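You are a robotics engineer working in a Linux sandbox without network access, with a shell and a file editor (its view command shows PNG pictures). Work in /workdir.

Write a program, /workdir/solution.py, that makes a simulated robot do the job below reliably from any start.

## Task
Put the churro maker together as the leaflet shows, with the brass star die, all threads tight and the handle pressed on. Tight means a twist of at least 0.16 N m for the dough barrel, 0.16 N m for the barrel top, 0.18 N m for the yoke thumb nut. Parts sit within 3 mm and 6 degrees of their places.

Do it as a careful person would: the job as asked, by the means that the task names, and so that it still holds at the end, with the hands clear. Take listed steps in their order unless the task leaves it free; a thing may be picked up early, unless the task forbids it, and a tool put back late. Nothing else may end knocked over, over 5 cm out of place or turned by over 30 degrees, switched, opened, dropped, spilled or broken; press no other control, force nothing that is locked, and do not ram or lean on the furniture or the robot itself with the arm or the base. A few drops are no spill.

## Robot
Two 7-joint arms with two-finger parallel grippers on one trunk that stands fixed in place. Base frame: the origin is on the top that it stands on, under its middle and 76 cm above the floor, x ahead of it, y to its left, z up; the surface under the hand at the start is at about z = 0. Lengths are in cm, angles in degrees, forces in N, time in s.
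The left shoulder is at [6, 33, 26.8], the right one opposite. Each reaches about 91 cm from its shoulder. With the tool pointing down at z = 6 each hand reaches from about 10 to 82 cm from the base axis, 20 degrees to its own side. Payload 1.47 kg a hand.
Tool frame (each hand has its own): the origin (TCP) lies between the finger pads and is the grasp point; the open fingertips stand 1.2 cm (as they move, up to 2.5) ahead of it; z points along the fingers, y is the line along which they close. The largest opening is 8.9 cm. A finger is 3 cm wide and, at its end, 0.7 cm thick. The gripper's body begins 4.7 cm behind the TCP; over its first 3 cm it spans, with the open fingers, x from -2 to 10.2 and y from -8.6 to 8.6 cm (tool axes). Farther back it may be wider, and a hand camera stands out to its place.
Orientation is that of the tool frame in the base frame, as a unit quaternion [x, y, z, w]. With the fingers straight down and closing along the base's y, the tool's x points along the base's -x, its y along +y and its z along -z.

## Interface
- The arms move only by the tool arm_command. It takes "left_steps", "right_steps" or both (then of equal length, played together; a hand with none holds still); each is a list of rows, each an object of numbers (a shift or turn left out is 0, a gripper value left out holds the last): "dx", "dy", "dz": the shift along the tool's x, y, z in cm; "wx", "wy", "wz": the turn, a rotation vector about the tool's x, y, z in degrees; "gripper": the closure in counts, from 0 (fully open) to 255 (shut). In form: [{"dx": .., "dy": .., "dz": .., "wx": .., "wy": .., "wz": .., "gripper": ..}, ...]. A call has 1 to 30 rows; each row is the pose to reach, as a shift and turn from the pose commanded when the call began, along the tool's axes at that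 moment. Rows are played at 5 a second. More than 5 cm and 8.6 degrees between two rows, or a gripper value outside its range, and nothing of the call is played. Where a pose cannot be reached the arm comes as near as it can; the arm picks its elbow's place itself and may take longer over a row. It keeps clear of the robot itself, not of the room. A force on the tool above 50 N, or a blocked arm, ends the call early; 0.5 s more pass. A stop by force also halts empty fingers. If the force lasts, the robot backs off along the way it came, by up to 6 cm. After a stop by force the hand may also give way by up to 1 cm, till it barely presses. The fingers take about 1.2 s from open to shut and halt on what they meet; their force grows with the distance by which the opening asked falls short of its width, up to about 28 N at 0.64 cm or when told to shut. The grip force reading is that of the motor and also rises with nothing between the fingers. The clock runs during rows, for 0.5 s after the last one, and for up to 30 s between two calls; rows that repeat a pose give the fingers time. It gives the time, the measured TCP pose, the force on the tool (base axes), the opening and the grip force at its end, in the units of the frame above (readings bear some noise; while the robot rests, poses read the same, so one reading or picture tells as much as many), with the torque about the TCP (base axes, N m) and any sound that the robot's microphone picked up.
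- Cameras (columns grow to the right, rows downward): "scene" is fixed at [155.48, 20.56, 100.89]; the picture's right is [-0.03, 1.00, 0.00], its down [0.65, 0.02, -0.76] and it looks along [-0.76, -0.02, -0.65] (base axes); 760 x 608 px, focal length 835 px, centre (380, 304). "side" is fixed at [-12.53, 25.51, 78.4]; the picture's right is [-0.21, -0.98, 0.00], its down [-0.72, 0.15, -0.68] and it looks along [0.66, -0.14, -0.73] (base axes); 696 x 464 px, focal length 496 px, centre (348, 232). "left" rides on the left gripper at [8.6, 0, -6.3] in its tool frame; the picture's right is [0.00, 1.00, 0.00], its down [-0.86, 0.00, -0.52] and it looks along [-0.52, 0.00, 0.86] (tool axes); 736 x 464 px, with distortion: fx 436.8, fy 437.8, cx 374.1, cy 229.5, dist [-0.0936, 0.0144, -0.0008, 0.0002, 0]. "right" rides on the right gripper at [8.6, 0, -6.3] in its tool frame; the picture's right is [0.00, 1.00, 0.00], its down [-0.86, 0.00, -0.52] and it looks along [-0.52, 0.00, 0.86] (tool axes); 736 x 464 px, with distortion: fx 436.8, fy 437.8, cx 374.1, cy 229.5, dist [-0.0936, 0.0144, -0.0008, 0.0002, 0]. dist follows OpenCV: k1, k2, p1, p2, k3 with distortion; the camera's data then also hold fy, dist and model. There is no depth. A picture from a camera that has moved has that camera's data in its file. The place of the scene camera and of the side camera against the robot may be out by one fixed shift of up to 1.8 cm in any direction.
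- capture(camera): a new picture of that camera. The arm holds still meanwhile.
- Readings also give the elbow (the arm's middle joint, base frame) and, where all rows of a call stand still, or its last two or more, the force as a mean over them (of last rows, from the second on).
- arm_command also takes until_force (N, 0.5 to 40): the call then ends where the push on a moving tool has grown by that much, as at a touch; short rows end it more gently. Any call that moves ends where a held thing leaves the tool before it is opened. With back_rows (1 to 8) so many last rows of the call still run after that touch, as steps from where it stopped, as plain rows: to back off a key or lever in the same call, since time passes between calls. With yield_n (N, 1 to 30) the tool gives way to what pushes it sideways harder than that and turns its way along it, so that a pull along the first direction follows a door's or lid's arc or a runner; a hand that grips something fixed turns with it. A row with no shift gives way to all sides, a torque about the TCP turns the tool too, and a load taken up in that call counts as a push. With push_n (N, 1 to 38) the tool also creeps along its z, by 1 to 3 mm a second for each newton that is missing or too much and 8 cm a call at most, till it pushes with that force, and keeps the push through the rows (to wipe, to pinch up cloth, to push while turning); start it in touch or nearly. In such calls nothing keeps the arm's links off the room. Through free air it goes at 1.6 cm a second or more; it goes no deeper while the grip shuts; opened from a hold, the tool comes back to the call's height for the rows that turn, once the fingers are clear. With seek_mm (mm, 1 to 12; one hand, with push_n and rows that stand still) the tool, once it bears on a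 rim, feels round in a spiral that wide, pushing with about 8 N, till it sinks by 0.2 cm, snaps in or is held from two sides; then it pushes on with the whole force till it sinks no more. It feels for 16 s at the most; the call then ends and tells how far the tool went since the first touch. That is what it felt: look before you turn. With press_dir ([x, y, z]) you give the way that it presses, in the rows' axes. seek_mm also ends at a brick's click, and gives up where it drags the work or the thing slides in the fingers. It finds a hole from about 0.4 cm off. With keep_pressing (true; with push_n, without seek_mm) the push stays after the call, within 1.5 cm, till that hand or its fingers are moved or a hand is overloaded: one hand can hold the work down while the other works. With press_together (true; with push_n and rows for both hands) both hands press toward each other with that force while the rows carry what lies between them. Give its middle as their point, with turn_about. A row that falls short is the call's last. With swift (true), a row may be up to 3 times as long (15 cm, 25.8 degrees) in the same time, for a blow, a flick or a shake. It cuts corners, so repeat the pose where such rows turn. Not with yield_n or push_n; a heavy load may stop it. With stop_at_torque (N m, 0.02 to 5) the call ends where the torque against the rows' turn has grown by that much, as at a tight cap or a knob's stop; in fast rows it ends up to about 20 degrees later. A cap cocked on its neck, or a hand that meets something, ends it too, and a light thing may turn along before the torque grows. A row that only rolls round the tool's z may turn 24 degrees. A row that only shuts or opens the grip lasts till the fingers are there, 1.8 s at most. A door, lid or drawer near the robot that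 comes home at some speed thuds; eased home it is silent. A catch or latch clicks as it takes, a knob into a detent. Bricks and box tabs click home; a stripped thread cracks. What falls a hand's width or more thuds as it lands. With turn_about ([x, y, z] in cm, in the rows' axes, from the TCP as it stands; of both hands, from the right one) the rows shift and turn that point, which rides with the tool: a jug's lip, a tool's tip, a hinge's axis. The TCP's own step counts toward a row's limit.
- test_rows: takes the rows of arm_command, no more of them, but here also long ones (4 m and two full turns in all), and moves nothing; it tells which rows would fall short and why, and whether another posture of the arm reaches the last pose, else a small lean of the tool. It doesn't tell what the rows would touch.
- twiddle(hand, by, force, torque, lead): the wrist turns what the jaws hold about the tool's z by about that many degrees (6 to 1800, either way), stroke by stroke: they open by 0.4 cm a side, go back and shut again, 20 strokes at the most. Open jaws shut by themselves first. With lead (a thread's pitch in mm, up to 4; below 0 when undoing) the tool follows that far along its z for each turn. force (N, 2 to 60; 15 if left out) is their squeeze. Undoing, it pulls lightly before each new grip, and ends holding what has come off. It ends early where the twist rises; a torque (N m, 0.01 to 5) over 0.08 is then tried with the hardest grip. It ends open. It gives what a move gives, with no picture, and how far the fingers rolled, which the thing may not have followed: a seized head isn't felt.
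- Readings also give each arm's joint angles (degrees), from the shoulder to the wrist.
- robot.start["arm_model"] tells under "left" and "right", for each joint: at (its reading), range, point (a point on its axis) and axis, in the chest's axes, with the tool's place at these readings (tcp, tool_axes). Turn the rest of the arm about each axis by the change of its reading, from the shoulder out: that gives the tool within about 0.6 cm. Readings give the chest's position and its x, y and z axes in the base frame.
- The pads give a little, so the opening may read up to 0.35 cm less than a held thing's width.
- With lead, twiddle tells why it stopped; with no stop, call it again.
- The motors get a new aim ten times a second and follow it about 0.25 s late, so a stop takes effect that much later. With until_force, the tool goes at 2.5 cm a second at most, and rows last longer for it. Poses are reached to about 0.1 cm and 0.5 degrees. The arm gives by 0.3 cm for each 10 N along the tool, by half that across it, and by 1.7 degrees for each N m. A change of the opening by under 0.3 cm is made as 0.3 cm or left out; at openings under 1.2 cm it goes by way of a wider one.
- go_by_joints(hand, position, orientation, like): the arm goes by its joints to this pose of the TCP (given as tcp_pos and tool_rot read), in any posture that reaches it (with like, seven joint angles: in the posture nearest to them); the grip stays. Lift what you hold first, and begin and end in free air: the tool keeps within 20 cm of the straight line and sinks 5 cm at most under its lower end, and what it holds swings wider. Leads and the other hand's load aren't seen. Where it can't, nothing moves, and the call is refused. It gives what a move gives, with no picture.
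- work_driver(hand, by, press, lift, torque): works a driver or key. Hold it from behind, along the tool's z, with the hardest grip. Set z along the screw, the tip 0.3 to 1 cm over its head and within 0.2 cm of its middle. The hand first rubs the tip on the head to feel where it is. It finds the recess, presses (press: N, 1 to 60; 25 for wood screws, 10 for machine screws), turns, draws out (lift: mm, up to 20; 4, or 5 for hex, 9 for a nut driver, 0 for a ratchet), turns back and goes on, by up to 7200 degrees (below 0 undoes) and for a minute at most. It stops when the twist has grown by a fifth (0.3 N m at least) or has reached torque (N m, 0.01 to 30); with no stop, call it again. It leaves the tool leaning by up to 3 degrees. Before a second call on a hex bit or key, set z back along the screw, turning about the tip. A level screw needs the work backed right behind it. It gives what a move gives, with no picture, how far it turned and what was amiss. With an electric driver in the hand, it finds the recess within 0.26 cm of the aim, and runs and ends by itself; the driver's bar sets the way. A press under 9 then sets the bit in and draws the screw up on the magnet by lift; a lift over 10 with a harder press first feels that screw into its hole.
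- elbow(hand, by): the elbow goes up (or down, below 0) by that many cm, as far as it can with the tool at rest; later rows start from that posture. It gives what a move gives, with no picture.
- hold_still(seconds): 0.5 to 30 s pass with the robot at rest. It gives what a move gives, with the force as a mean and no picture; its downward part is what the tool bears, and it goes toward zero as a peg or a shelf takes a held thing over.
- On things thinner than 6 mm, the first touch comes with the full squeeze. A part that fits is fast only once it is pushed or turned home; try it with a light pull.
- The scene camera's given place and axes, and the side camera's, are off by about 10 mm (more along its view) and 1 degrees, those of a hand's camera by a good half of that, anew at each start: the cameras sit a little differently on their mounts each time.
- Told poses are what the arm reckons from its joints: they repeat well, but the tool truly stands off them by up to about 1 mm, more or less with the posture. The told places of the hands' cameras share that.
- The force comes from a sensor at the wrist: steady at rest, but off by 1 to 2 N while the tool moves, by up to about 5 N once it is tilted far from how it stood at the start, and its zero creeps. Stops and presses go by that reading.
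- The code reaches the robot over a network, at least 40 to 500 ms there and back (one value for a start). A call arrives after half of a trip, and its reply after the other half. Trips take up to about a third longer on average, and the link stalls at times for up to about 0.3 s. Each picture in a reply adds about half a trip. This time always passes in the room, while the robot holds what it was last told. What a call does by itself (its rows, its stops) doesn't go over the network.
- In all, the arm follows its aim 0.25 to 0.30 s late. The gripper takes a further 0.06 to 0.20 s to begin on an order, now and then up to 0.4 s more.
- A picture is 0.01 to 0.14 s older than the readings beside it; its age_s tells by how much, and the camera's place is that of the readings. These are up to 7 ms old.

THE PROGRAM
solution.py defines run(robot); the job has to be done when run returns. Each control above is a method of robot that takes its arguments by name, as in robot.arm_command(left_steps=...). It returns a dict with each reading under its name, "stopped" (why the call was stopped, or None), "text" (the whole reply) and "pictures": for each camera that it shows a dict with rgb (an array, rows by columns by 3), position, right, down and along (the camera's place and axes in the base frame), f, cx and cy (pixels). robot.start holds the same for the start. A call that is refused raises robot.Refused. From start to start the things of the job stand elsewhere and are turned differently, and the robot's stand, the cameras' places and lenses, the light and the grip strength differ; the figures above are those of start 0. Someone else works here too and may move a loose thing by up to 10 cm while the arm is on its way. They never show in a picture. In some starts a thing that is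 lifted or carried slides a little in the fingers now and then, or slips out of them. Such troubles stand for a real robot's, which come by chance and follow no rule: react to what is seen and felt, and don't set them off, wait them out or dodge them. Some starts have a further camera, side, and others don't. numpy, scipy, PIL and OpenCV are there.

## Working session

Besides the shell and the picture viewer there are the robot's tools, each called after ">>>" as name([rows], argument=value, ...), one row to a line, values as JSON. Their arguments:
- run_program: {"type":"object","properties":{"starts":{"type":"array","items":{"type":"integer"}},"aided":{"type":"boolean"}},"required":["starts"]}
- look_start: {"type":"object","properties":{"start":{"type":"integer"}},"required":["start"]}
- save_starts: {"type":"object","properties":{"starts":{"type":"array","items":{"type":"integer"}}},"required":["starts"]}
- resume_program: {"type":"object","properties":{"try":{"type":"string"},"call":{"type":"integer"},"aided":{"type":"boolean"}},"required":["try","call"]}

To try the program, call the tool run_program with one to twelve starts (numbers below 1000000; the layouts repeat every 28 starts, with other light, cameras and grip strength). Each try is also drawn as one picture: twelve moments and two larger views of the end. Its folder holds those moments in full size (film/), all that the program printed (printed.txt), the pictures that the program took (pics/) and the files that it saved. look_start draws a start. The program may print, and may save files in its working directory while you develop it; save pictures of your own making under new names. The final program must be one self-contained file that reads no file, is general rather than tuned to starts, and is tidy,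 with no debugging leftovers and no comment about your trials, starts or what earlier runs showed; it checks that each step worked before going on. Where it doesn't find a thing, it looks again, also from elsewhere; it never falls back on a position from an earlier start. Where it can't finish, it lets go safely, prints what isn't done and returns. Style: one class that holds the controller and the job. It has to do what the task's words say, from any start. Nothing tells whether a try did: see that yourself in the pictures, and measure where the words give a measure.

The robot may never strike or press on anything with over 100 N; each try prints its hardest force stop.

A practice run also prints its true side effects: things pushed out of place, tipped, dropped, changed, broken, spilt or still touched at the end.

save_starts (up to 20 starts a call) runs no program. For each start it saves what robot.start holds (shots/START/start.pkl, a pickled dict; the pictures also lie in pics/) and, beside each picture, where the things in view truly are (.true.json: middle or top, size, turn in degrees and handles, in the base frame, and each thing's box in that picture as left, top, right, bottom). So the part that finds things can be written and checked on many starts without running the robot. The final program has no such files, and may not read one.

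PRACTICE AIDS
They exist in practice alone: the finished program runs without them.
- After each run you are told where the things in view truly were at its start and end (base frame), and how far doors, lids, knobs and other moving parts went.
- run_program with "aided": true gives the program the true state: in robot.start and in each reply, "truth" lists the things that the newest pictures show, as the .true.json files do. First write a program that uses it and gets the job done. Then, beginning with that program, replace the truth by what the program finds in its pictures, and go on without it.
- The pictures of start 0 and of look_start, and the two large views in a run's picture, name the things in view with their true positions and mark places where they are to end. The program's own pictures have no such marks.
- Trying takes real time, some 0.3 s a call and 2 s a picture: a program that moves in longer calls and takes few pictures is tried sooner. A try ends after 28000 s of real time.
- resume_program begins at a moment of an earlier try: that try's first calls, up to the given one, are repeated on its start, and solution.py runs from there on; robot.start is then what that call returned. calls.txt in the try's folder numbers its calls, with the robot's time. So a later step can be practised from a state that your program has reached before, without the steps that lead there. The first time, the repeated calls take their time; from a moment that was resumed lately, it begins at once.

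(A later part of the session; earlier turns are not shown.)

```bash
cd /workdir && cat src/a_geometry.py src/b_things.py src/c_robot.py
```

```text
"""Puts the churro maker together as its leaflet shows.

Every thing is modelled as a few tubes and boxes. The same models serve to find the things in the
pictures, to plan grasps and ways that keep clear, and to check each step.
Lengths are in cm and angles in degrees; poses are 4 x 4 matrices in the base frame.
"""
from functools import lru_cache
from itertools import product
from types import SimpleNamespace as Record

import cv2
import numpy as np
from numpy.lib.stride_tricks import sliding_window_view
from scipy.spatial.transform import Rotation

X, Y, Z = np.eye(3)
BLUE, RED, BRASS, WHITE, STEEL, ORANGE, WOOD, DARK = range(8)


# ---------------------------------------------------------------- poses and solids

def norm(v):
    return np.linalg.norm(v, axis=-1)


def unit(v):
    return v / (norm(v)[..., None] + 1e-12)


def ramp(value, zero, one):
    return np.clip((value - zero) / (one - zero), 0, 1)


def shift(by):
    pose = np.eye(4)
    pose[:3, 3] = by
    return pose


def turn(vector):
    pose = np.eye(4)
    pose[:3, :3] = cv2.Rodrigues(np.radians(vector, dtype=float))[0]
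    return pose


def turn_of(pose):
    return Rotation.from_matrix(pose[..., :3, :3]).as_rotvec(degrees=True)


def inverse(pose):
    return np.linalg.inv(pose)


def apply(pose, points):
    """Carries points by one pose, or by each of a stack of poses."""
    if pose.ndim == 2:
        return points @ pose[:3, :3].T + pose[:3, 3]
    return points @ pose[:, :3, :3].transpose(0, 2, 1) + pose[:, None, :3, 3]


def angle_between(a, b):
    return np.degrees(np.arccos(np.clip((unit(a) * unit(b)).sum(-1), -1, 1)))


def heading(v):
    return np.degrees(np.arctan2(v[..., 1], v[..., 0]))


def wrap(angle, period=360):
    return (angle + period / 2) % period - period / 2


def tube(inner, outer, bottom, top, colour, x=0.0):
    return x, inner, outer, bottom, top, colour


def box(x, y, z, colour):
    return x[0], y[0], z[0], x[1], y[1], z[1], colour


def distance(solid, points):
    """Signed distance from a solid to points given in its own frame."""
    near = np.full(points.shape[:-1], np.inf)
    for x, inner, outer, bottom, top, _ in solid.tubes:
        radius = np.hypot(points[..., 0] - x, points[..., 1])
        across = np.maximum(radius - outer, inner - radius) if inner else radius - outer
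        along = np.maximum(points[..., 2] - top, bottom - points[..., 2])
        outside = np.hypot(np.maximum(across, 0), np.maximum(along, 0))
        near = np.minimum(near, outside + np.minimum(np.maximum(across, along), 0))
    for corners in solid.boxes:
        beyond = np.maximum(corners[:3] - points, points - corners[3:6])
        near = np.minimum(near, norm(np.maximum(beyond, 0)) + np.minimum(beyond.max(-1), 0))
    return near


def cast(solid, eye, rays, skin=0.0):
    """How far each unit ray goes till it meets the solid, shrunk by skin, and the colour there."""
    rays = np.where(abs(rays) < 1e-9, 1e-9, rays)
    hits = []
    if len(solid.tubes):
        x, inner, outer, bottom, top, _ = solid.tubes.T[:, :, None]
        low, high = (bottom + skin - eye[2]) / rays[:, 2], (top - skin - eye[2]) / rays[:, 2]
        flat = rays[:, 0] ** 2 + rays[:, 1] ** 2
        nearest = -((eye[0] - x) * rays[:, 0] + eye[1] * rays[:, 1]) / flat
        miss = (eye[0] - x) ** 2 + eye[1] ** 2 - flat * nearest ** 2
        wall = np.sqrt(np.maximum((outer - skin) ** 2 - miss, 0) / flat)
        bore = np.sqrt(np.maximum((inner + skin * (inner > 0)) ** 2 - miss, 0) / flat)
        enter = np.maximum(np.minimum(low, high), nearest - wall)
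        enter = np.where(abs(enter - nearest) < bore, nearest + bore, enter)
        leave = np.minimum(np.maximum(low, high), nearest + wall)
        hits.append(np.where((enter < leave) & (enter > 0), enter, np.inf))
    if len(solid.boxes):
        low = (solid.boxes[:, :3, None] + skin - eye[:, None]) / rays.T
        high = (solid.boxes[:, 3:6, None] - skin - eye[:, None]) / rays.T
        enter, leave = np.minimum(low, high).max(1), np.maximum(low, high).min(1)
        hits.append(np.where((enter < leave) & (enter > 0), enter, np.inf))
    hits = np.vstack(hits)
    return hits.min(0), solid.colours[hits.argmin(0)]


def bare_solid(tubes=(), boxes=()):
    tubes, boxes = np.array(tubes, float).reshape(-1, 6), np.array(boxes, float).reshape(-1, 7)
    return Record(tubes=tubes, boxes=boxes, colours=np.r_[tubes[:, 5], boxes[:, 6]].astype(int))


def make_solid(tubes=(), boxes=(), marks=(), step=0.3):
    """A solid with points along its edges and round walls; marks are lines drawn on its faces."""
    def line(a, b):
        count = max(int(norm(b - a) / step), 1)
        share = (np.arange(count)[:, None] + 0.5) / count
        return np.c_[a + share * (b - a), np.tile(unit(b - a), (count, 1))]

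    solid = bare_solid(tubes, boxes)
    edges, walls = [], []
    for x, inner, outer, bottom, top, _ in solid.tubes:
        for radius, z in product([r for r in (inner, outer) if r], (bottom, top)):
            a = np.linspace(0, 2 * np.pi, max(int(2 * np.pi * radius / step), 10), endpoint=False)
            edges.append(np.c_[x + radius * np.cos(a), radius * np.sin(a), z + 0 * a,
                               -np.sin(a), np.cos(a), 0 * a])
        walls += [(x, outer, z) for z in np.arange(bottom + step / 2, top - step / 3, step)]
    for corners in solid.boxes:
        for a, axis in product(product(*corners[:6].reshape(2, 3).T), range(3)):
            if a[axis] == corners[axis]:
                edges.append(line(np.array(a), np.where(np.arange(3) == axis, corners[3:6], a)))
    edges = np.unique(np.vstack(edges).round(4), axis=0)
    solid.cloud = edges[:, :3]
    # A true edge has material in one or in three of the four quarters around it.
    up = np.where(abs(edges[:, 5:]) > 0.9, X, Z)
    side = np.cross(edges[:, 3:], up)
    filled = sum(distance(solid, edges[:, :3] + 0.02 * (i * up + j * side)) < 0
                 for i, j in product((-1, 1), repeat=2))
    solid.edges = np.vstack([edges[filled % 2 == 1]] + [line(*np.array(m, float)) for m in marks])
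    solid.walls = np.array(walls).reshape(-1, 3)
    solid.centre = (solid.cloud.min(0) + solid.cloud.max(0)).round(1) / 2
    solid.radius = norm(solid.cloud - solid.centre).max()
    solid.height = solid.cloud[:, 2].max()
    return solid


def clearance(centres, radii, obstacles):
    """The least gap, up to 5 cm, between each set of balls (N x M x 3) and the (solid, pose) pairs."""
    gaps = np.full(centres.shape[:2], 5.0)
    radii = np.broadcast_to(radii, gaps.shape)
    for solid, pose in obstacles:
        offset = centres - apply(pose, solid.centre)
        near = np.einsum("nmk,nmk->nm", offset, offset) < (solid.radius + radii + 5) ** 2
        if near.any():
            gap = distance(solid, apply(inverse(pose), centres[near])) - radii[near]
            gaps[near] = np.minimum(gaps[near], gap)
    return gaps.min(1)


# ---------------------------------------------------------------- the things

STUD_X = 6.2
BOARD_TOP = 0.9

STAND = make_solid(
    [tube(3.03, 3.34, 1.8, 2.05, BLUE)]
    + [t for x in (-STUD_X, STUD_X) for t in (tube(0, 0.7, 1.8, 6.6, BLUE, x), tube(0, 0.3, 6.6, 8.6, STEEL, x))],
    [box((-9.42, 9.42), (-6.92, 6.92), (0.08, 1.72), BLUE)], step=0.4)
SAUCER = make_solid([tube(0, 2.9, 0, 0.25, WHITE), tube(2.72, 2.9, 0.25, 1.5, WHITE)])
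YOKE = make_solid(
    [tube(1.23, 2.9, 0, 1.0, STEEL), tube(2.3, 2.5, 1.0, 1.8, STEEL)]
    + [tube(0, 0.35, -0.03, 1.03, DARK, x) for x in (-STUD_X, STUD_X)],
    [box(x, (-1.4, 1.4), (0, 1.0), STEEL) for x in ((-7.6, -2.4), (2.4, 7.6))])
NUT = make_solid([tube(0.33, 0.68, 0, 1.0, BRASS), tube(0.33, 1.27, 1.0, 2.2, BRASS)], step=0.15)
STAR_DIE, PLAIN_DIE = (
    make_solid([tube(0.5, 0.8, 0, 1.45, colour), tube(0.5, 2.2, 1.45, 2.73, colour),
                tube(0.5, 1.58, 2.73, 3.1, colour)], step=0.25) for colour in (BRASS, WHITE))
GASKET = make_solid([tube(1.65, 2.2, 0, 0.42, RED)], step=0.25)
BARREL = make_solid([tube(2.55, 2.85, 0, 1.6, STEEL), tube(2.05, 2.85, 1.6, 2.0, STEEL),
                     tube(2.05, 2.35, 2.0, 11, STEEL)])
PLUNGER = make_solid([tube(0, 1.95, 0, 1.6, WHITE), tube(0, 0.6, 1.6, 13.4, STEEL),
                      tube(0, 0.4, 13.4, 14.5, STEEL)], step=0.25)
TOP = make_solid([tube(2.4, 2.75, 0, 1.1, BLUE), tube(0.65, 2.75, 1.1, 1.6, BLUE),
                  tube(0.65, 1.05, 1.6, 2.2, BLUE)], step=0.25)
HANDLE = make_solid(boxes=[box((-5.5, 5.5), (-1.1, 1.1), (0, 1.7), ORANGE),
                           box((-5.5, 5.5), (-0.65, 0.65), (1.0, 2.2), ORANGE)])
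BOARD = make_solid(boxes=[box((-10, 10), (-16.5, 16.5), (0, BOARD_TOP), WOOD)], step=1.0)

LEAFLET = make_solid(boxes=[box((-21, 21), (0, 29.7), (-0.2, 0), WHITE),
                            box((10.3, 19.6), (1.2, 7.7), (0, 0.08), BLUE)], step=1.0)


def rests(*groups):
    """Turns in which a thing may lie: each group is a tilt, a range of headings and their step."""
    return [turn(a * Z) @ turn(tilt) for tilt, span, step in groups for a in range(0, span, step)]


def kind(name, solid, colour, spot, size, usual, unusual=()):
    """A kind of thing; it shows a patch of the colour, size cm in radius, about the point spot."""
    return Record(name=name, solid=solid, colour=colour, spot=np.array(spot, float), size=size,
                  usual=rests(*usual), unusual=rests(*unusual))


UPRIGHT, UPTURNED = (0 * X, 1, 1), (180 * X, 1, 1)
KINDS = {k.name: k for k in [
    kind("stand", STAND, BLUE, 1.7 * Z, 7.0, [(0 * X, 180, 10)]),
    kind("board", BOARD, WOOD, BOARD_TOP * Z, 10.0, [(0 * X, 180, 6)]),
    kind("leaflet", LEAFLET, WHITE, 12 * Y, 12.0, [(60 * X, 360, 8)]),
    kind("plain die", PLAIN_DIE, WHITE, 2.7 * Z, 2.2, [UPRIGHT], [(48 * X, 360, 30)]),
    kind("drip saucer", SAUCER, WHITE, 0.8 * Z, 2.9, [UPRIGHT], [UPTURNED, (25 * X, 360, 45), (90 * X, 360, 20)]),
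    kind("yoke", YOKE, STEEL, 1.0 * Z, 2.9, [(0 * X, 180, 6)], [(180 * X, 180, 6), (75 * X, 360, 10)]),
    kind("thumb nut", NUT, BRASS, 1.7 * Z, 1.3, [UPRIGHT, (66 * X, 360, 30), (90 * X, 360, 30), UPTURNED]),
    kind("star die", STAR_DIE, BRASS, 2.4 * Z, 2.2, [UPRIGHT, (48 * X, 360, 20)], [UPTURNED, (90 * X, 360, 20)]),
    kind("gasket", GASKET, RED, 0.4 * Z, 2.6, [UPRIGHT], [(25 * X, 360, 45)]),
    kind("barrel", BARREL, STEEL, 5.0 * Z, 3.0, [UPRIGHT, (93 * X, 360, 10)], [UPTURNED]),
    kind("plunger", PLUNGER, WHITE, 1.2 * Z, 1.9, [UPRIGHT, (97 * X, 360, 6)]),
    kind("barrel top", TOP, BLUE, 1.5 * Z, 2.8, [UPRIGHT, (15 * X, 360, 60), UPTURNED], [(90 * X, 360, 20)]),
    kind("handle", HANDLE, ORANGE, 1.8 * Z, 2.0, [(0 * X, 180, 6)], [(90 * X, 360, 8), (180 * X, 180, 8)]),
]}


# ---------------------------------------------------------------- the robot's own shape

FULL_OPENING = 8.9
CAMERA = shift([8.6, 0, -6.3]) @ turn(-31.1 * Y) @ turn(90 * Z)    # in the tool frame
POINT_DOWN = turn(180 * X)
JOINT_STEP = np.array([1.5, 1.5, 2, 2, 3, 3, 7])    # each moves some part of the hand by about 1.5 cm


def tip_ahead(opening):
    """How far the fingertips stand ahead of the TCP: they swing on links 5.5 cm long."""
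    return np.sqrt(5.5 ** 2 - (opening / 2 - 0.9) ** 2) - 3.0


def finger_solid(opening):
    """The fingers, a little oversize, as they hide things from the hand's camera."""
    half, tip = opening / 2, tip_ahead(opening)
    blocks = [(1.7, -0.12, 0.85, tip - 4.2, tip + 0.15), (1.2, 0.0, 1.5, tip - 4.2, tip - 0.3),
              (2.0, 0.1, 2.1, tip - 6.0, tip - 3.7), (1.3, 1.0, 4.2, tip - 9.0, tip - 4.2)]
    return bare_solid(boxes=[box((-x, x), sorted((s * (half + a), s * (half + b))), (z0, z1), DARK)
                             for x, a, b, z0, z1 in blocks for s in (-1, 1)])


@lru_cache(maxsize=None)
def gripper_balls(opening):
    """Balls (x, y, z, radius) in the tool frame that fill the gripper and its camera."""
    half, tip = opening / 2, tip_ahead(opening)
    side = [(x, half + 0.33, tip - z, 0.33)
            for x, z in product((-1.25, -0.62, 0, 0.62, 1.25), (0.3, 1.0, 1.8, 2.7, 3.6))]
    side += [(x, half + 0.75, tip - z, 0.5) for x, z in product((-0.45, 0.45), (1.1, 2.0, 2.9))]
    side += [(x, half + 1.1 + k * (0.9 - half), tip - 4.6 - k * (tip + 3), 0.8)
             for x, k in product((-1.05, 0, 1.05), (0, 0.25, 0.5))]
    side += [(0, half + 2.4, tip - 5.9, 1.2), (0, half / 2 + 5.2, -6.8, 1.3), (0, 5.5, -8.8, 1.6)]
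    side += [(0, 1.0, -6.6, 2.0), (0, 3.0, -6.7, 2.1), (0, 2.3, -9.5, 3.1), (0, 1.2, -13, 3.9)]
    side += [(8.9, 0.9, -7.2, 1.8), (9.9, 0.7, -8.8, 1.9)]
    middle = [(7.2, 0, -9.8, 1.3), (5.0, 0, -11, 1.4), (-4.2, 0, -9.8, 2.2), (-4.2, 0, -12, 2.2)]
    return np.array(side + [(x, -y, z, r) for x, y, z, r in side] + middle)


def make_arm(model, chest):
    axis = unit(np.array(model["axis"], float))
    return Record(at=np.array(model["at"], float), limits=np.array(model["range"], float).T, axis=axis,
                  cross=np.array([np.cross(np.eye(3), a) for a in axis]),
                  point=np.vstack([model["point"], model["tcp"]]) + chest,
                  tool=np.array(model["tool_axes"], float).T)


def forward(arm, joints):
    """Tool poses, joint places and joint axes for a stack of postures."""
    count = len(joints)
    angles = np.radians(joints - arm.at)[:, :, None, None]
    turns = np.eye(3) + np.sin(angles) * arm.cross + (1 - np.cos(angles)) * (arm.cross @ arm.cross)
    points, axes = np.empty((count, 7, 3)), np.empty((count, 7, 3))
    rotation, place = np.eye(3), arm.point[0]
    for i in range(7):
        points[:, i], axes[:, i] = place, rotation @ arm.axis[i]
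        rotation = rotation @ turns[:, i]
        place = place + rotation @ (arm.point[i + 1] - arm.point[i])
    tools = np.tile(np.eye(4), (count, 1, 1))
    tools[:, :3, :3], tools[:, :3, 3] = rotation @ arm.tool, place
    return tools, points, axes


def solve(arm, tools):
    """Postures with the elbow up for a stack of tool poses, and which of them reach."""
    offset = tools[:, :3, 3] - 20 * tools[:, :3, 2] - arm.point[0]
    joints = np.tile([0.0, 10, 0, 100, 0, 60, 0], (len(tools), 1))
    joints[:, 0] = heading(offset) * arm.axis[0, 2]
    low, high = arm.limits + [[6], [-6]]
    low[[1, 2, 3, 4, 6]] = -42, -50, 28, -120, -1e4    # the upper arm never leans far back
    high[[2, 4, 6]] = 50, 120, 1e4
    ease = np.array([1, 1, 0.3, 1, 0.8, 1, 2])
    now, _, axes = forward(arm, joints)
    joints[:, 6] = np.degrees(np.arctan2((np.cross(now[:, :3, 0], tools[:, :3, 0]) * axes[:, 6]).sum(1)
                                         + (np.cross(now[:, :3, 1], tools[:, :3, 1]) * axes[:, 6]).sum(1),
                                         (now[:, :3, :2] * tools[:, :3, :2]).sum((1, 2))))
    for step in range(26):
        if step < 18:
            joints[:, [2, 4]] *= 0.75
        now, points, axes = forward(arm, joints)
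        error = np.c_[(tools - now)[:, :3, 3] / 20,
                      np.radians(turn_of(tools[:, :3, :3] @ now[:, :3, :3].transpose(0, 2, 1)))]
        rates = np.concatenate([np.cross(axes, now[:, None, :3, 3] - points) / 20, axes], 2) * ease[:, None]
        gram = rates.transpose(0, 2, 1) @ rates + 1e-3 * np.eye(6)
        change = np.degrees(rates @ np.linalg.solve(gram, error[..., None]))[..., 0] * ease
        change *= 30 / np.maximum(abs(change).max(1, keepdims=True), 30)
        joints = np.clip(joints + change, low, high)
    joints[:, 6] = wrap(joints[:, 6])
    return joints, (norm(error) < 0.005) & (abs(joints[:, 6]) < 166)


def body_balls(arm, joints, opening, load=None):
    """Centres and radii of balls that fill the arm, its gripper and a load given in the tool frame."""
    tools, points, _ = forward(arm, joints)
    balls = gripper_balls(round(opening, 1))
    if load is not None:
        balls = np.vstack([balls, load])
    links = [(1, 2, np.linspace(0.35, 1, 5), 6.0), (3, 4, np.linspace(0, 1, 9), 6.0),
             (4, 6, np.linspace(0.3, 1, 3), 4.6)]
    centres = [points[:, a, None] + k[:, None] * (points[:, b] - points[:, a])[:, None] for a, b, k, _ in links]
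    radii = [np.full(len(k), radius) for _, _, k, radius in links]
    heel = apply(tools, np.array([[0, 0, -20.0], [0, 0, -25.0]]))
    return (np.concatenate([apply(tools, balls[:, :3]), heel] + centres, 1),
            np.concatenate([balls[:, 3], [4.5, 4.5]] + radii))


def load_balls(solid, pose):
    """Balls that stand for a solid held in this pose."""
    balls = [(*point, 0.1) for point in solid.cloud[::len(solid.cloud) // 60 + 1]]
    for x, _, outer, bottom, top, _ in solid.tubes:
        balls += [(x, 0, z, outer) for z in np.arange(bottom + outer, top - outer, outer)]
    balls = np.array(balls)
    return np.c_[apply(pose, balls[:, :3]), balls[:, 3]]


def awkwardness(joints):
    """A cost for a stretched or folded arm and for a twisted, straight or wound-up wrist."""
    return (ramp(joints[:, 3], 60, 30) + ramp(joints[:, 3], 155, 175) + ramp(joints[:, 1], -25, -45)
            + abs(joints[:, 4]) / 90 + ramp(joints[:, 5], 25, 0) + ramp(abs(joints[:, 6]), 130, 170))


def make_row(values=(), opening=None):
    row = dict(zip(("dx", "dy", "dz", "wx", "wy", "wz"), map(float, values)))
    if opening is not None:
        row["gripper"] = float(255 * ramp(opening, FULL_OPENING, 0))
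    return row
```

```bash
cd /workdir && cat src/d_vision.py src/e_find.py
```

```text
# ---------------------------------------------------------------- seeing

DIRECTIONS = 8


def make_view(picture, mount=None, fingers=()):
    """A picture ready for use; mount is the shared correction to a hand camera's told place."""
    told = np.eye(4)
    told[:3] = np.c_[picture["right"], picture["down"], picture["along"], picture["position"]]
    image = cv2.GaussianBlur(np.asarray(picture["rgb"], np.float32), (0, 0), 0.7)
    dist = picture.get("dist")
    return Record(image=image, size=np.array(image.shape[1::-1]), told=told, fingers=list(fingers), maps={},
                  mount=np.eye(4) if mount is None else mount,
                  focal=np.array([picture["f"], picture.get("fy") or picture["f"]]),
                  middle=np.array([picture["cx"], picture["cy"]]), dist=np.zeros(5) if dist is None else dist)


def eye_of(view):
    return view.told @ view.mount


def project(view, points):
    """Pixels of points in the base frame; those far outside the picture land far outside, too."""
    eye = eye_of(view)
    local = (points - eye[:3, 3]) @ eye[:3, :3]
    x, y = np.clip(local[..., :2] / np.maximum(local[..., 2:], 1e-3), -1.4, 1.4).T
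    k1, k2, p1, p2, k3 = view.dist
    r2 = x * x + y * y
    gain = 1 + r2 * (k1 + r2 * (k2 + r2 * k3)) + 2 * (p1 * y + p2 * x)
    return np.array([x * gain + p2 * r2, y * gain + p1 * r2]).T * view.focal + view.middle


def in_picture(view, pixels, border=4):
    return ((pixels > border) & (pixels < view.size - 1 - border)).all(-1)


def hidden(eye, points, screens):
    """Which points lie behind any of the (solid, pose) pairs."""
    behind = np.zeros(len(points), bool)
    for solid, pose in screens:
        reach, _ = cast(solid, (eye - pose[:3, 3]) @ pose[:3, :3], unit(points - eye) @ pose[:3, :3], 0.02)
        behind |= reach < norm(points - eye)
    return behind


def sees(view, points, border=4):
    return in_picture(view, project(view, points), border) & ~hidden(eye_of(view)[:3, 3], points, view.fingers)


def colour_maps(view):
    """For each of the models' colours, how well each pixel matches it (0 to 255)."""
    if "colours" not in view.maps:
        hue, sat, value = cv2.split(cv2.cvtColor(cv2.blur(view.image, (3, 3)) / 255, cv2.COLOR_RGB2HSV))
        hue = wrap(hue)
        view.maps["colours"] = (255 * np.array([
            ramp(abs(hue + 150), 45, 25) * ramp(sat, 0.05, 0.2) * ramp(value, 0.05, 0.15),
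            ramp(abs(hue), 13, 8) * ramp(sat, 0.4, 0.6) * ramp(value, 0.2, 0.35),
            ramp(hue, 33, 39) * ramp(hue, 100, 70) * ramp(sat, 0.45, 0.75),
            ramp(sat, 0.42, 0.28) * ramp(value, 0.35, 0.6),
            ramp(sat, 0.45, 0.25) * ramp(value, 0.1, 0.3),
            ramp(abs(hue - 22), 11, 6) * ramp(sat, 0.3, 0.5) * ramp(value, 0.3, 0.55),
            ramp(abs(hue - 33), 11, 6) * ramp(sat, 0.25, 0.4) * ramp(value, 0.3, 0.5),
            ramp(value, 0.5, 0.2)])).astype(np.uint8)
    return view.maps["colours"]


def search_maps(view, level):
    """Edge strength by direction, then the colour maps, all shrunk by the factor level."""
    if "edges" not in view.maps:
        gx, gy = (cv2.Sobel(view.image, -1, *order, scale=1 / 8) for order in ((1, 0), (0, 1)))
        xx, yy, xy = (cv2.blur(np.einsum("ijk,ijk->ij", a, b), (3, 3)) for a, b in ((gx, gx), (gy, gy), (gx, gy)))
        size = np.hypot(xx - yy, 2 * xy) + 1e-6
        strength = np.sqrt(size)
        strength = np.maximum(strength - 0.8 * cv2.blur(strength, (7, 7)), 0) / (view.image.max(2) + 40)
        strength = 255 * strength / (strength + 0.015)
        view.maps["edges"] = np.array([
            strength * np.maximum(((xx - yy) * np.cos(a) + 2 * xy * np.sin(a)) / size, 0) ** 2
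            for a in np.arange(DIRECTIONS, dtype=np.float32) * 2 * np.pi / DIRECTIONS]).astype(np.uint8)
    if level not in view.maps:
        spread = np.ones((level | 1, level | 1), np.uint8)
        layers = [cv2.dilate(m, spread) for m in view.maps["edges"]] + list(colour_maps(view))
        view.maps[level] = np.array([cv2.blur(m, spread.shape)[::level, ::level] for m in layers])
    return view.maps[level]


def trace(solid, pose, view, screens=(), most=400):
    """The solid's edges as the view shows them: points, pixels and the directions across them."""
    eye = eye_of(view)[:3, 3]
    local = (eye - pose[:3, 3]) @ pose[:3, :3]
    x, radius, z = solid.walls.T
    bearing = np.arctan2(local[1], local[0] - x)
    half = np.arccos(np.minimum(radius / (np.hypot(local[0] - x, local[1]) + 1e-9), 1))
    edges = np.vstack([solid.edges] + [
        np.array([x + radius * np.cos(a), radius * np.sin(a), z, 0 * z, 0 * z, 1 + 0 * z]).T[half > 0]
        for a in (bearing - half, bearing + half)])
    edges = edges[~hidden(local, edges[:, :3], [(solid, np.eye(4))])]
    edges = edges[::len(edges) // most + 1]
    points, along = apply(pose, edges[:, :3]), edges[:, 3:] @ pose[:3, :3].T
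    pixels = project(view, points)
    shown = in_picture(view, pixels) & ~hidden(eye, points, view.fingers + list(screens))
    points, along, pixels = points[shown], along[shown], pixels[shown]
    tangent = unit(project(view, points + 0.01 * along) - pixels)
    across = np.cross(unit(points - eye), along)
    return Record(points=points, pixels=pixels, normal=tangent[:, ::-1] * [-1, 1], across=unit(across),
                  weight=norm(across), share=shown.sum() / max(len(shown), 1))


def flanks(solid, pose, view, edges, by):
    """Pixels to both sides of the edges, the model's colour there, and whether they lie on it."""
    eye = eye_of(view)[:3, 3]
    sides = np.array([-by, by])[:, None, None]
    rays = unit(unit(edges.points - eye) + sides / view.focal[0] * edges.across).reshape(-1, 3)
    reach, colour = cast(solid, (eye - pose[:3, 3]) @ pose[:3, :3], rays @ pose[:3, :3])
    on, colour = np.isfinite(reach).reshape(2, -1), colour.reshape(2, -1)
    return edges.pixels + sides * edges.normal, np.where(on, colour, colour[::-1]), on


def nearest_edges(view, edges, reach):
    """How many pixels across each model edge the picture has one, and how clear that is."""
    steps = np.arange(-reach - 1, reach + 1.01, 0.5)
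    line = edges.pixels[:, None] + steps[:, None] * edges.normal[:, None]
    aside = 1.5 * edges.normal[:, None, ::-1] * [1, -1]
    strips = [cv2.remap(view.image, (line + k * aside).astype(np.float32), None, cv2.INTER_LINEAR,
                        borderMode=cv2.BORDER_REPLICATE) for k in (-1, 0, 1)]
    mean = sum(strips) / 3
    rise = norm(mean[:, 2:] - mean[:, :-2])
    before, peak, after = rise[:, :-2], rise[:, 1:-1], rise[:, 2:]
    askew = norm(strips[2] - strips[0])[:, 2:-2] / 3
    contrast = np.maximum(peak - 1.5 * askew, 0) / (mean[:, 2:-2].max(2) + 40)
    clear = (peak > before) * (peak >= after) * contrast ** 2 / (contrast ** 2 + 0.03 ** 2)
    liking = clear * contrast ** 0.25 * np.exp(-(steps[2:-2] / reach) ** 2)
    best = np.arange(len(line)), liking.argmax(1)
    bend = np.minimum(before[best] - 2 * peak[best] + after[best], -1e-6)
    return steps[2:-2][best[1]] + np.clip((before[best] - after[best]) / bend / 4, -0.5, 0.5), clear[best]


def edge_equations(solid, pose, view, reach, screens=()):
    """Weighted equations that draw the model's edges onto the picture's.

    The columns are: shift and turn of the solid about its centre (base axes), shift and turn of the
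    camera (its own axes), and the miss.
    """
    edges = trace(solid, pose, view, screens, 150 if reach > 2 else 400)
    if len(edges.points) < 8:
        return np.zeros((0, 13))
    miss, clear = nearest_edges(view, edges, reach)
    gain = ((project(view, edges.points + 0.01 * edges.across) - edges.pixels) * edges.normal).sum(1) / 0.01
    rate, eye = edges.across * gain[:, None], eye_of(view)
    weight = np.sqrt(edges.weight * clear / (1 + (miss / max(0.6, reach / 3)) ** 2)) / max(1.5, reach)
    return weight[:, None] * np.c_[
        rate, np.radians(np.cross(edges.points - apply(pose, solid.centre), rate)),
        -rate @ eye[:3, :3], -np.radians(np.cross(edges.points - eye[:3, 3], rate)) @ eye[:3, :3], miss]


def refine(solid, pose, views, slack, reaches=(8, 5, 3, 2, 2), screens=(), prior=None, axes=None, mount=None):
    """Fits a pose to the views' edges, and with it a camera's mount if one is given.

    slack tells how far the pose may stray from prior: three shifts and three turns, along axes.
    """
    prior = pose if prior is None else prior
    hold = np.diag(1 / np.r_[slack, np.full(6, 1e-4 if mount is None else 0.5)])
    hold[:6, :6] = hold[:6, :6] @ np.kron(np.eye(2), np.eye(3) if axes is None else axes.T)
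    for reach in reaches:
        centre = apply(pose, solid.centre)
        strayed = np.r_[centre - apply(prior, solid.centre), turn_of(pose @ inverse(prior)),
                        np.zeros(6) if mount is None else np.r_[mount[:3, 3], turn_of(mount)]]
        rows = [np.c_[hold, -hold @ strayed]]
        for view in views:
            rows.append(edge_equations(solid, pose, view, reach, screens))
            rows[-1][:, 6:12] *= view.mount is mount
        rows = np.vstack(rows)
        change = np.linalg.solve(rows[:, :12].T @ rows[:, :12], rows[:, :12].T @ rows[:, 12])
        pose = shift(centre + change[:3]) @ turn(change[3:6]) @ shift(-centre) @ pose
        if mount is not None:
            mount[:] = mount @ shift(change[6:9]) @ turn(change[9:])
    return pose


def agreement(solid, pose, view, screens=(), blur=1.0):
    """How much of the solid the view shows, and how well its edges and its colours agree there."""
    edges = trace(solid, pose, view, screens, 200)
    if len(edges.points) < 8:
        return 0.0, 0.0, 0.0
    miss, clear = nearest_edges(view, edges, 2 * blur)
    pixels, colour, on = flanks(solid, pose, view, edges, 2.5)
    column, row = np.rint(pixels).astype(int).transpose(2, 0, 1)
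    match = colour_maps(view)[colour, row, column] / 255
    rim = on[0] != on[1]
    shape = np.average(clear * np.exp(-0.5 * (miss / blur) ** 2), weights=edges.weight * (1 + 2 * rim) + 1e-9)
    tint = (match * on).sum() / max(on.sum(), 1) - 0.5 * (match * ~on * rim).sum() / max(rim.sum(), 1)
    return edges.share, shape, tint


def score(solid, pose, views, screens=(), blur=1.0):
    """How sure it is, from 0 to 1, that the views show the solid in this pose."""
    share, shape, tint = np.array([agreement(solid, pose, view, screens, blur) for view in views]).T
    return (share * shape * (0.3 + 0.7 * ramp(tint, 0, 0.5))).sum() / max(share.sum(), 0.3)


def scan(solid, pose, view, reach):
    """Slides the solid level by up to reach cm: the best match, and the pose that gives it."""
    centre = apply(pose, solid.centre)
    pixel, *beside = project(view, centre + np.array([0 * X, X, Y]))
    slope = (np.array(beside) - pixel).T
    scale = np.linalg.norm(slope, 2)
    level = int(np.clip(round(scale * max(0.12, solid.radius / 25)), 1, 8))
    edges = trace(solid, pose, view, most=90)
    if edges.share < 0.3:
        return 0.0, pose
    pixels, colour, on = flanks(solid, pose, view, edges, 1.5 + level)
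    rim = on[0] != on[1]
    direction = np.rint(heading(edges.normal) * DIRECTIONS / 180).astype(int) % DIRECTIONS
    shape = edges.weight * (1 + 2 * rim)
    tint = on / max(on.sum(), 1) - 0.7 * ~on * rim / max(rim.sum(), 1)
    weights = np.r_[0.7 * shape / shape.sum(), 0.3 * tint.ravel()].astype(np.float32)
    layers = np.r_[direction, DIRECTIONS + colour.ravel()][weights != 0]
    cells = np.rint(np.vstack([edges.pixels, *pixels]) / level).astype(int)[weights != 0]
    span = int(reach * scale / level) + 1
    maps = search_maps(view, level)
    low, high = cells.min(0) - span, cells.max(0) + span + 1
    before, after = np.maximum(-low, 0), np.maximum(high - maps.shape[:0:-1], 0)
    patch = np.pad(maps[:, low[1] + before[1]:high[1], low[0] + before[0]:high[0]],
                   [(0, 0), (before[1], after[1]), (before[0], after[0])], constant_values=40)
    column, row = (cells - cells.min(0)).T
    windows = sliding_window_view(patch, (2 * span + 1,) * 2, axis=(1, 2))[layers, row, column]
    match = np.einsum("i,ijk->jk", weights[weights != 0], windows) / 255
    offset = (np.array(np.unravel_index(match.argmax(), match.shape))[::-1] - span) * level
    return match.max(), shift(np.r_[np.linalg.lstsq(slope, offset)[0], 0]) @ pose


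def likely_places(kind, views, middle, span, floor, count):
    """Where, within span of middle, the views best show a patch of the kind's colour and size."""
    step = kind.size / 4
    ticks = np.arange(-span - 2 * kind.size, span + 2 * kind.size, step)
    grid = np.stack(np.meshgrid(middle[0] + ticks, middle[1] + ticks, floor), -1)[:, :, 0]
    grid[..., 2] += np.mean([apply(rest_pose(kind.solid, rest, 0 * Z), kind.spot)[2] for rest in kind.usual])
    total, seen = np.zeros(grid.shape[:2], np.float32), np.full(grid.shape[:2], 0.2, np.float32)
    for view in views:
        shown = sees(view, grid.reshape(-1, 3)).reshape(seen.shape)
        total += shown * cv2.remap(colour_maps(view)[kind.colour], project(view, grid).astype(np.float32), None,
                                   cv2.INTER_LINEAR)
        seen += shown
    patch = cv2.GaussianBlur(total / seen, (0, 0), 2.6) - 0.9 * cv2.GaussianBlur(total / seen, (0, 0), 6)
    peaks = (patch == cv2.dilate(patch, np.ones((7, 7)))) & (patch > 3) & (norm((grid - middle)[..., :2]) < span)
    return grid[peaks][np.argsort(-patch[peaks])[:count]]


def rest_pose(solid, rest, ground):
    """The pose, turned by rest, in which the solid lies on the point ground with its centre above it."""
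    centre = apply(rest, solid.centre)
    return shift(ground - [centre[0], centre[1], apply(rest, solid.cloud)[:, 2].min()]) @ rest


def best_views(views, point, radius, count):
    """The views that show the surroundings of a point whole, large and from above."""
    around = point + radius * np.array([0 * X, X, -X, Y, -Y])
    worth = []
    for view in views:
        sight = eye_of(view)[:3, 3] - point
        worth.append(sees(view, around).mean() ** 3 * (1 + unit(sight)[2]) * view.focal[0] / norm(sight))
    return [views[i] for i in np.argsort(worth)[::-1][:count] if worth[i] > 0.3 * max(worth)]


def search(kind, views, middle, span, turns, slack, floor=BOARD_TOP, count=5, blur=1.0, screens=()):
    """Poses in which the views may show a thing of this kind, with their scores, the best first."""
    solid, found = kind.solid, []
    for place in likely_places(kind, views, middle, span, floor, count):
        chosen = best_views(views, place, solid.radius, 3)
        guesses = []
        for view, rest in product(chosen[:2 if len(turns) < 30 else 1], turns):
            pose = rest_pose(solid, rest, floor * Z)
            pose = shift((place - apply(pose, kind.spot)) * [1, 1, 0]) @ pose
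            guesses.append(scan(solid, pose, view, 1.2 + 0.45 * solid.radius) + (view,))
        fits = []
        for _, pose, view in sorted(guesses, key=lambda guess: -guess[0])[:5]:
            pose = refine(solid, pose, [view], slack, (5, 3), screens)
            pose = refine(solid, pose, chosen, slack, (7, 5, 3), screens)
            fits.append((score(solid, pose, chosen, screens, 1.5 * blur), pose))
        for _, pose in sorted(fits, key=lambda fit: -fit[0])[:2]:
            pose = refine(solid, pose, chosen, slack, (3, 2, 2), screens)
            found.append((score(solid, pose, chosen, screens, blur), pose))
    return sorted(found, key=lambda fit: -fit[0])
```

```bash
cd /workdir && cat src/f_motion.py src/g_survey.py; cat dev/u.py dev/rec.py dev/e2.py dev/build.sh
```

```text
# ---------------------------------------------------------------- the controller and the job

HANDS = ("left", "right")
TABLE = make_solid(boxes=[box((-200, 200), (-200, 200), (-50, 0), DARK)], step=50)
POLE = make_solid([tube(0, 5.5, 0, 8, DARK), tube(0, 2.5, 8, 100, DARK, -1)],
                  [box((-12, 8), (-4, 4), (8, 13), DARK)], step=5)
ARM_FOOT = make_solid([tube(0, 6.5, 0, 1.5, WHITE), tube(0, 5.0, 1.5, 19, WHITE)], step=5)
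IDLE_ARM = make_solid([tube(0, 10, 19, 40, WHITE)], [box((-18, 42), (-9, 9), (38, 85), WHITE)], step=10)
UNSEEN_HEIGHT = 26.0    # nothing on the table stands taller than the leaflet
LOOSE = [2, 2, 0.7, 12, 12, 20]    # how far a fit may stray: shifts along, then turns about x, y, z
LEVEL = [2, 2, 0.05, 0.1, 0.1, 10]


class ChurroAssembler:
    def __init__(self, robot):
        self.robot = robot
        self.state = robot.start
        chest = np.array(robot.start["chest position"])
        self.arms = {hand: make_arm(robot.start["arm_model"][hand], chest) for hand in HANDS}
        self.mounts = {}
        self.hand = "left"
        self.things = []
        self.stand = None
        self.held = None
        self.unseen_height = UNSEEN_HEIGHT
        self.overviews = []

    # ------------------------------------------------------------ readings and plain moves

    @property
    def arm(self):
        return self.arms[self.hand]

    @property
    def tool(self):
        pose = shift(self.reading("tcp_pos"))
        pose[:3, :3] = Rotation.from_quat(self.reading("tool_rot")).as_matrix()
        return pose

    def reading(self, name):
        return np.array(self.state[f"{self.hand}_{name}"], float)

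    def command(self, control, **arguments):
        """Calls a control and tells why it stopped early, if it did."""
        self.state = getattr(self.robot, control)(**arguments)
        stopped = self.state["stopped"] or ""
        if self.held and ("left the tool" in stopped or self.reading("opening") < self.held.least_opening):
            thing, self.held = self.held.thing, None
            thing.pose[:2, 3], thing.lost = self.tool[:2, 3], True
            raise RuntimeError(f"the {thing.kind.name} slipped out of the fingers")
        return stopped

    def play(self, rows, **options):
        return self.command("arm_command", **{f"{self.hand}_steps": rows}, **options)

    def glide(self, target, step=2.0, opening=None, **options):
        """Moves the tool along a straight line, step cm to the row."""
        while True:
            change = inverse(self.tool) @ target
            values = np.r_[change[:3, 3], turn_of(change)]
            count = int(max(norm(values[:3]) / step, norm(values[3:]) / 7)) + 1
            rows = [make_row(values * (i + 1) / count, opening) for i in range(count)]
            stopped = self.play(rows[:30], **options)
            if stopped or count <= 30:
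                return stopped

    def set_opening(self, opening):
        self.play([make_row(opening=opening)])

    def look(self):
        """A view from the working hand's camera, once that has come to rest."""
        expected = (self.tool @ CAMERA)[:3, 3]
        for _ in range(3):
            picture = self.robot.capture(camera=self.hand)["pictures"][self.hand]
            if norm(picture["position"] - expected) < 0.2:
                break
            self.command("hold_still", seconds=0.5)
            expected = np.array(picture["position"])
        fingers = [(finger_solid(self.reading("opening")), self.tool)]
        return make_view(picture, self.mounts.get(self.hand), fingers)

    # ------------------------------------------------------------ ways that keep clear

    def obstacles(self, without=None):
        other = next(hand for hand in HANDS if hand != self.hand)
        shoulder = self.arms[other].point[0] * [1, 1, 0]
        facing = turn(heading(np.array(self.state[f"{other}_tcp_pos"]) - shoulder) * Z)
        return ([(TABLE, shift(self.unseen_height * Z)), (POLE, np.eye(4)), (IDLE_ARM, shift(shoulder) @ facing)]
                + [(ARM_FOOT, shift(arm.point[0] * [1, 1, 0])) for arm in self.arms.values()]
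                + self.solids(without))

    def solids(self, without=None):
        """The things that rest somewhere known, as (solid, pose) pairs."""
        return [(thing.kind.solid, thing.pose) for thing in self.things
                if not (thing is without or thing.lost or self.held and thing is self.held.thing)]

    def gaps(self, joints, opening=None):
        """The room left around the arm and what it holds, in each of these postures."""
        load = load_balls(self.held.thing.kind.solid, self.held.pose) if self.held else None
        opening = float(self.reading("opening")) if opening is None else opening
        return clearance(*body_balls(self.arm, joints, opening, load), self.obstacles())

    def raised(self, tool, heights):
        """Postures above a tool pose, drawn in toward the shoulder or out from it where they must be."""
        inward = unit((self.arm.point[0] - tool[:3, 3]) * [1, 1, 0])
        draws = (0, 2, -2, 5, -5, 9, -9, 14)
        poses = [shift(max(z - tool[2, 3], 0) * Z + draw * inward) @ tool for z, draw in product(heights, draws)]
        joints, reached = solve(self.arm, np.array(poses))
        return [each[ok][0] if ok.any() else None
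                for each, ok in zip(joints.reshape(len(heights), -1, 7), reached.reshape(len(heights), -1))]

    def way_to(self, goal):
        """The lowest chain of postures to goal that keeps clear of everything."""
        start = self.reading("joint angles")
        ends = forward(self.arm, np.array([start, goal]))[0]
        end_gaps = self.gaps(np.array([start, goal]))
        heights = np.arange(ends[:, 2, 3].min() + 3, 46, 3.5)
        ways = [[goal]]
        for up, down in zip(self.raised(ends[0], heights), self.raised(ends[1], heights)):
            ways += [[up, goal], [down, goal], [up, down, goal]]
        best, most = None, -np.inf
        for way in (w for w in ways if all(posture is not None for posture in w)):
            joints = np.vstack([np.linspace(a, b, int((abs(b - a) / JOINT_STEP).max()) + 2)
                                for a, b in zip([start] + way, way)])
            places = forward(self.arm, joints)[0][:, None, :3, 3]
            wanted = np.minimum((end_gaps - 0.1 + 0.15 * norm(places - ends[:, :3, 3])).min(1), 1.8)
            spare = (self.gaps(joints) - wanted).min()
            if spare >= 0:
                return way
            if spare > most:
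                best, most = way, spare
        if most < -1.0:
            raise RuntimeError("there is no clear way")
        return best

    def swing(self, goal, splits=2):
        start = self.reading("joint angles")
        if abs(goal - start).max() < 0.5:
            return
        tool = forward(self.arm, goal[None])[0][0]
        try:
            stopped = self.command("go_by_joints", hand=self.hand, position=tool[:3, 3].tolist(), like=goal.tolist(),
                                   orientation=Rotation.from_matrix(tool[:3, :3]).as_quat().tolist())
        except self.robot.Refused:
            if not splits:
                raise RuntimeError("the arm refused a move") from None
            self.swing((start + goal) / 2, splits - 1)
            return self.swing(goal, splits - 1)
        if stopped:
            raise RuntimeError(f"a move was stopped: {stopped}")

    def travel(self, target):
        joints, reached = solve(self.arm, target[None])
        if not reached[0]:
            raise RuntimeError("a pose is out of reach")
        for posture in self.way_to(joints[0]):
            self.swing(posture)

    def effort(self, joints):
        """A cost for each posture: the way there, and how awkward it is."""
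        way = (abs(joints - self.reading("joint angles")) / JOINT_STEP).max(1) / 60
        return way + awkwardness(joints)

    def park(self):
        """Takes the working hand up and aside."""
        facing = turn((35 if self.hand == "left" else -60) * Z)
        roll = turn(np.clip(self.reading("joint angles")[6], -140, 140) * self.arm.axis[0, 2] * Z)
        self.travel(shift(self.arm.point[0] * [1, 1, 0]) @ facing @ shift([30, 0, 40]) @ POINT_DOWN @ roll)

    def use_hand(self, hand):
        if hand != self.hand:
            self.park()
            self.hand = hand
        if hand not in self.mounts:
            self.calibrate([30, 16])

    # ------------------------------------------------------------ finding the things

    def add_thing(self, name, pose):
        self.things.append(Record(kind=KINDS[name], pose=pose, lost=False, fitted=False, failed_grasps=[]))
        return self.things[-1]

    def named(self, name):
        return [thing for thing in self.things if thing.kind.name == name]

    def raise_hands(self):
        for self.hand in HANDS:
            self.glide(shift(max(36 - self.tool[2, 3], 0) * Z) @ self.tool, 3.0)
        for self.hand in HANDS[::-1]:
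            self.park()

    def calibrate(self, distances, views=()):
        """Finds how the hand's camera truly sits, by rolling it about the line of sight to the stand."""
        first = not self.mounts or self.hand == next(iter(self.mounts))
        mount = self.mounts.setdefault(self.hand, np.eye(4))
        views = list(views)
        for away in distances:
            middle = self.stand.pose[:3, 3]
            facing = shift(middle) @ turn(heading(middle - self.arm.point[0]) * Z)
            rolls = np.array([-120, 0, 120]) * (1 if self.reading("joint angles")[6] * self.arm.axis[0, 2] < 0 else -1)
            for more, lean in product((0, 8, 16, 24), (0, 15, 30, 45)):
                tools = np.array([facing @ turn(-lean * Y) @ shift((away + more) * Z) @ POINT_DOWN @ turn(roll * Z)
                                  for roll in rolls])
                joints, reached = solve(self.arm, tools)
                if reached.all() and joints[0, 3] > 50 and self.gaps(joints).min() > 1.5:
                    break
            for tool in tools:
                self.travel(tool)
                views.append(self.look())
        return views

    def scout(self, points, height, most):
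        """Looks at points on the table from above till each has been seen from two places."""
        middle = points.mean(0)
        span = norm(points - middle).max()
        offsets = np.linspace(-0.7, 0.7, 5) * max(span, 16)
        tools = np.array([shift([middle[0] + x, middle[1] + y, height]) @ turn(a * Z) @ turn(-lean * Y) @ POINT_DOWN
                          for x, y, a, lean in product(offsets, offsets, range(0, 360, 40), (10, 28))])
        joints, reached = solve(self.arm, tools)
        reached[reached] = self.gaps(joints[reached]) > 2
        tools, joints = tools[reached], joints[reached]
        eyes = (tools @ CAMERA)[:, :3, 3]
        x, y, depth = apply(inverse(tools @ CAMERA), points).transpose(2, 0, 1)
        steep = unit(eyes[:, None] - points)[..., 2]
        worth = (abs(x) < 0.75 * depth) * (y > -0.46 * depth) * (y < 0.22 * depth) * ramp(steep, 0.5, 0.85)
        views, wanted, fresh = [], np.full(len(points), 2.0), np.ones(len(tools), bool)
        while fresh.any() and len(views) < most and (len(views) < 2 or wanted.mean() > 0.25):
            gain = np.minimum(worth, wanted) @ (1 + wanted) / len(points) - 0.2 * self.effort(joints)
            best = np.argmax(np.where(fresh, gain, -np.inf))
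            self.travel(tools[best])
            views.append(self.look())
            wanted = np.maximum(wanted - worth[best], 0)
            fresh &= norm(eyes - eyes[best]) > 9
        return views

import os,sys; os.chdir('/workdir'); sys.path.insert(0,'/workdir/dev')
os.environ.setdefault('OMP_NUM_THREADS','1'); os.environ.setdefault('OPENBLAS_NUM_THREADS','1')
import glob
_src=''.join(open(f).read() for f in sorted(glob.glob('src/[a-z]_*.py')))
if not os.path.exists('dev/sol.py') or open('dev/sol.py').read()!=_src: open('dev/sol.py','w').write(_src)
import sol; from sol import *
import pickle,json,time
from tab import truth; from mont import mont
cv2.setNumThreads(1)
np.set_printoptions(precision=2,suppress=True,linewidth=190)
def start(s): return pickle.load(open(f'shots/{s}/start.pkl','rb'))
def bgr(v): return np.ascontiguousarray(v.image[...,::-1].astype(np.uint8))
def dots(im,uv,c=(0,255,0),r=14):
    for a in uv: cv2.circle(im,(int(a[0]*16),int(a[1]*16)),r,c,-1,cv2.LINE_AA,4)
    return im
def zoom(v,solid,pose,text='',screens=(),W=400,pad=12):
    uv=trace(solid,pose,v,screens).pixels; al=project(v,apply(pose,solid.cloud)).clip(0,v.size)
    c=(al.min(0)+al.max(0))/2; S=W/2/((al.max(0)-al.min(0)).max()/2+pad)
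    im=cv2.warpAffine(bgr(v),np.array([[S,0,W/2-S*c[0]],[0,S,W/2-S*c[1]]]),(W,W),flags=cv2.INTER_CUBIC)
    dots(im,(uv-c)*S+W/2); cv2.putText(im,text,(3,16),0,.55,(0,0,0),3); cv2.putText(im,text,(3,16),0,.55,(0,255,255)); return im
TN={'stand':'churro maker stand','leaflet':'churro maker leaflet','plain die':'plain die','drip saucer':'drip saucer','yoke':'two-armed yoke','thumb nut':'yoke thumb nut','star die':'star die','gasket':'die gasket','barrel':'dough barrel','plunger':'dough plunger','barrel top':'barrel top','handle':'cross handle','board':' board'}
def near_truth(T,name,pose):
    c=apply(pose,KINDS[name].solid.centre); L=[t for t in T if t['name'].endswith(TN[name])]
    if not L: return None,np.full(3,np.nan)
    t=min(L,key=lambda t:norm(c-t['centre'])); return t,c-t['centre']
def records(run):
    L=[]
    for f in sorted(glob.glob(f'runs/{run}/rec*.pkl')): L+=pickle.load(open(f,'rb'))
    return L
def unpack(o): return dict(o,pictures={k:dict(p,rgb=cv2.imdecode(p['rgb'],1)) for k,p in o['pictures'].items()})
def tool_of(o,h):
    T=shift(o[h+'_tcp_pos']); T[:3,:3]=Rotation.from_quat(o[h+'_tool_rot']).as_matrix(); return T
def load(run,mounts=None,only=None):
    mounts={h:np.eye(4) for h in HANDS} if mounts is None else mounts; V=[]; T={}
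    for n,(name,k,o) in enumerate(records(run)):
        if isinstance(o,str): continue
        if 'left_tcp_pos' in o: st=o
        for t in o.get('truth') or []: T[(t['name'],tuple(t['centre']))]=t
        if name=='capture' and (only is None or n in only):
            h=k['camera']; p=unpack(o)['pictures'][h]
            v=make_view(p,mounts[h],[(finger_solid(st[h+'_opening']),tool_of(st,h))]) if h in HANDS else make_view(p)
            v.hand=h; v.n=n; v.truth=o.get('truth'); v.state=st; V.append(v)
    return V,list(T.values()),mounts
def label(im,t): cv2.putText(im,t,(3,22),0,.8,(0,0,0),4); cv2.putText(im,t,(3,22),0,.8,(0,255,0),2); return im


# ======================= DEV HARNESS (not part of the program)
import pickle as _pk, sys as _sys, time as _time, traceback as _tb
class Recorder:
    def __init__(s,robot):
        s.robot=robot; s.start=robot.start; s.Refused=robot.Refused; s.log=[('start',{},s.pack(robot.start))]; s.truth={}; s.upd(robot.start); s.t0=_time.time(); s.clock=0; s.part=0; s.size=0; s.n=0
    def upd(s,o):
        T={}
        for t in o.get('truth') or []: T.setdefault(t['name'],[]).append(t)
        s.truth.update(T)
    def pack(s,o):
        o=dict(o); o['pictures']={k:dict(p,rgb=cv2.imencode('.png',np.ascontiguousarray(p['rgb']))[1]) for k,p in (o.get('pictures') or {}).items()}; return o
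    def __getattr__(s,name):
        def call(**k):
            s.n+=1
            try: o=getattr(s.robot,name)(**k)
            except s.Refused as e: s.log.append((name,k,str(e))); print(f'  #{s.n} REFUSED',name,e); raise
            s.log.append((name,k,s.pack(o))); s.upd(o); s.clock=o.get('clock',s.clock)
            if name=='capture':
                s.size+=1; print(f'  #{s.n} capture',k['camera'])
                if s.size>=35: s.save()
            else:
                h=k.get('hand') or ('left' if 'left_steps' in k else 'right'); heard=[l for l in o['text'].split('\n') if 'heard' in l or 'short' in l]
                print(f"  #{s.n} {name[:3]} {h[0]} t{s.clock:.0f} p{o[h+'_tcp_pos']} q{[round(a) for a in o[h+'_joint angles']]} F{o[h+'_contact_force']} Tz{o[h+'_torque'][2]} w{o[h+'_opening']}/{o[h+'_finger_force']}".replace(', ',','),(o['stopped'] or '')[:32],*heard)
            return o
        return call
    def save(s):
        _pk.dump(s.log,open(f'rec{s.part:02d}.pkl','wb')); s.log=[]; s.part+=1; s.size=0
def recorded(fn):
    def run(robot):
        np.set_printoptions(precision=2,suppress=True,linewidth=190)
        out=_sys.stdout; _sys.stdout=open('log.txt','w',buffering=1); r=Recorder(robot)
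        try: fn(r)
        except Exception: _tb.print_exc(file=_sys.stdout)
        finally:
            r.save(); print('END sim',round(r.clock),'real',round(_time.time()-r.t0),'cpu',round(_time.process_time()),'calls',r.n); _sys.stdout.close(); _sys.stdout=out
            print(''.join([l[:160] for l in open('log.txt') if not l.startswith(' ')][-14:]))
    return run
@recorded
def run(robot):
    c=ChurroAssembler(robot); c.raise_hands()
    v=make_view(robot.capture(camera='scene')['pictures']['scene']); mid=np.array([45,15,0]); k=KINDS['stand']
    c.stand=c.add_thing('stand',search(k,[v],mid,65,k.usual,LEVEL,0.,4,1.5)[0][1]); k=KINDS['board']; B=[]
    for a,p in search(k,[v],c.stand.pose[:3,3],40,k.usual,LEVEL,0.,4,1.5):
        if len(B)<2 and all(norm((p-b)[:3,3])>20 for b in B): B.append(p)
    c.calibrate([30])
    for b in B: c.scout(apply(b,np.array(list(product(np.linspace(-15,15,7),np.linspace(-22,22,9),[1])))),32,3)
    for n,name in(('churro maker leaflet','leaflet'),):
        t=robot.truth[n][0]; c.add_thing(name,shift(t['centre'])@turn(t['yaw']*Z)@shift([0,-8.5,-13])@turn(60*X))
    c.unseen_height=8
    c.calibrate([18])
    c.use_hand('right')
#!/bin/bash
# build.sh [extra dev files...] -> solution.py ; always also writes dev/sol.py (pure program, importable)
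cd /workdir; cat src/[a-z]_*.py > dev/sol.py; cat dev/sol.py "$@" > solution.py; python3 -c "import ast;ast.parse(open('solution.py').read())"; wc -l solution.py
```

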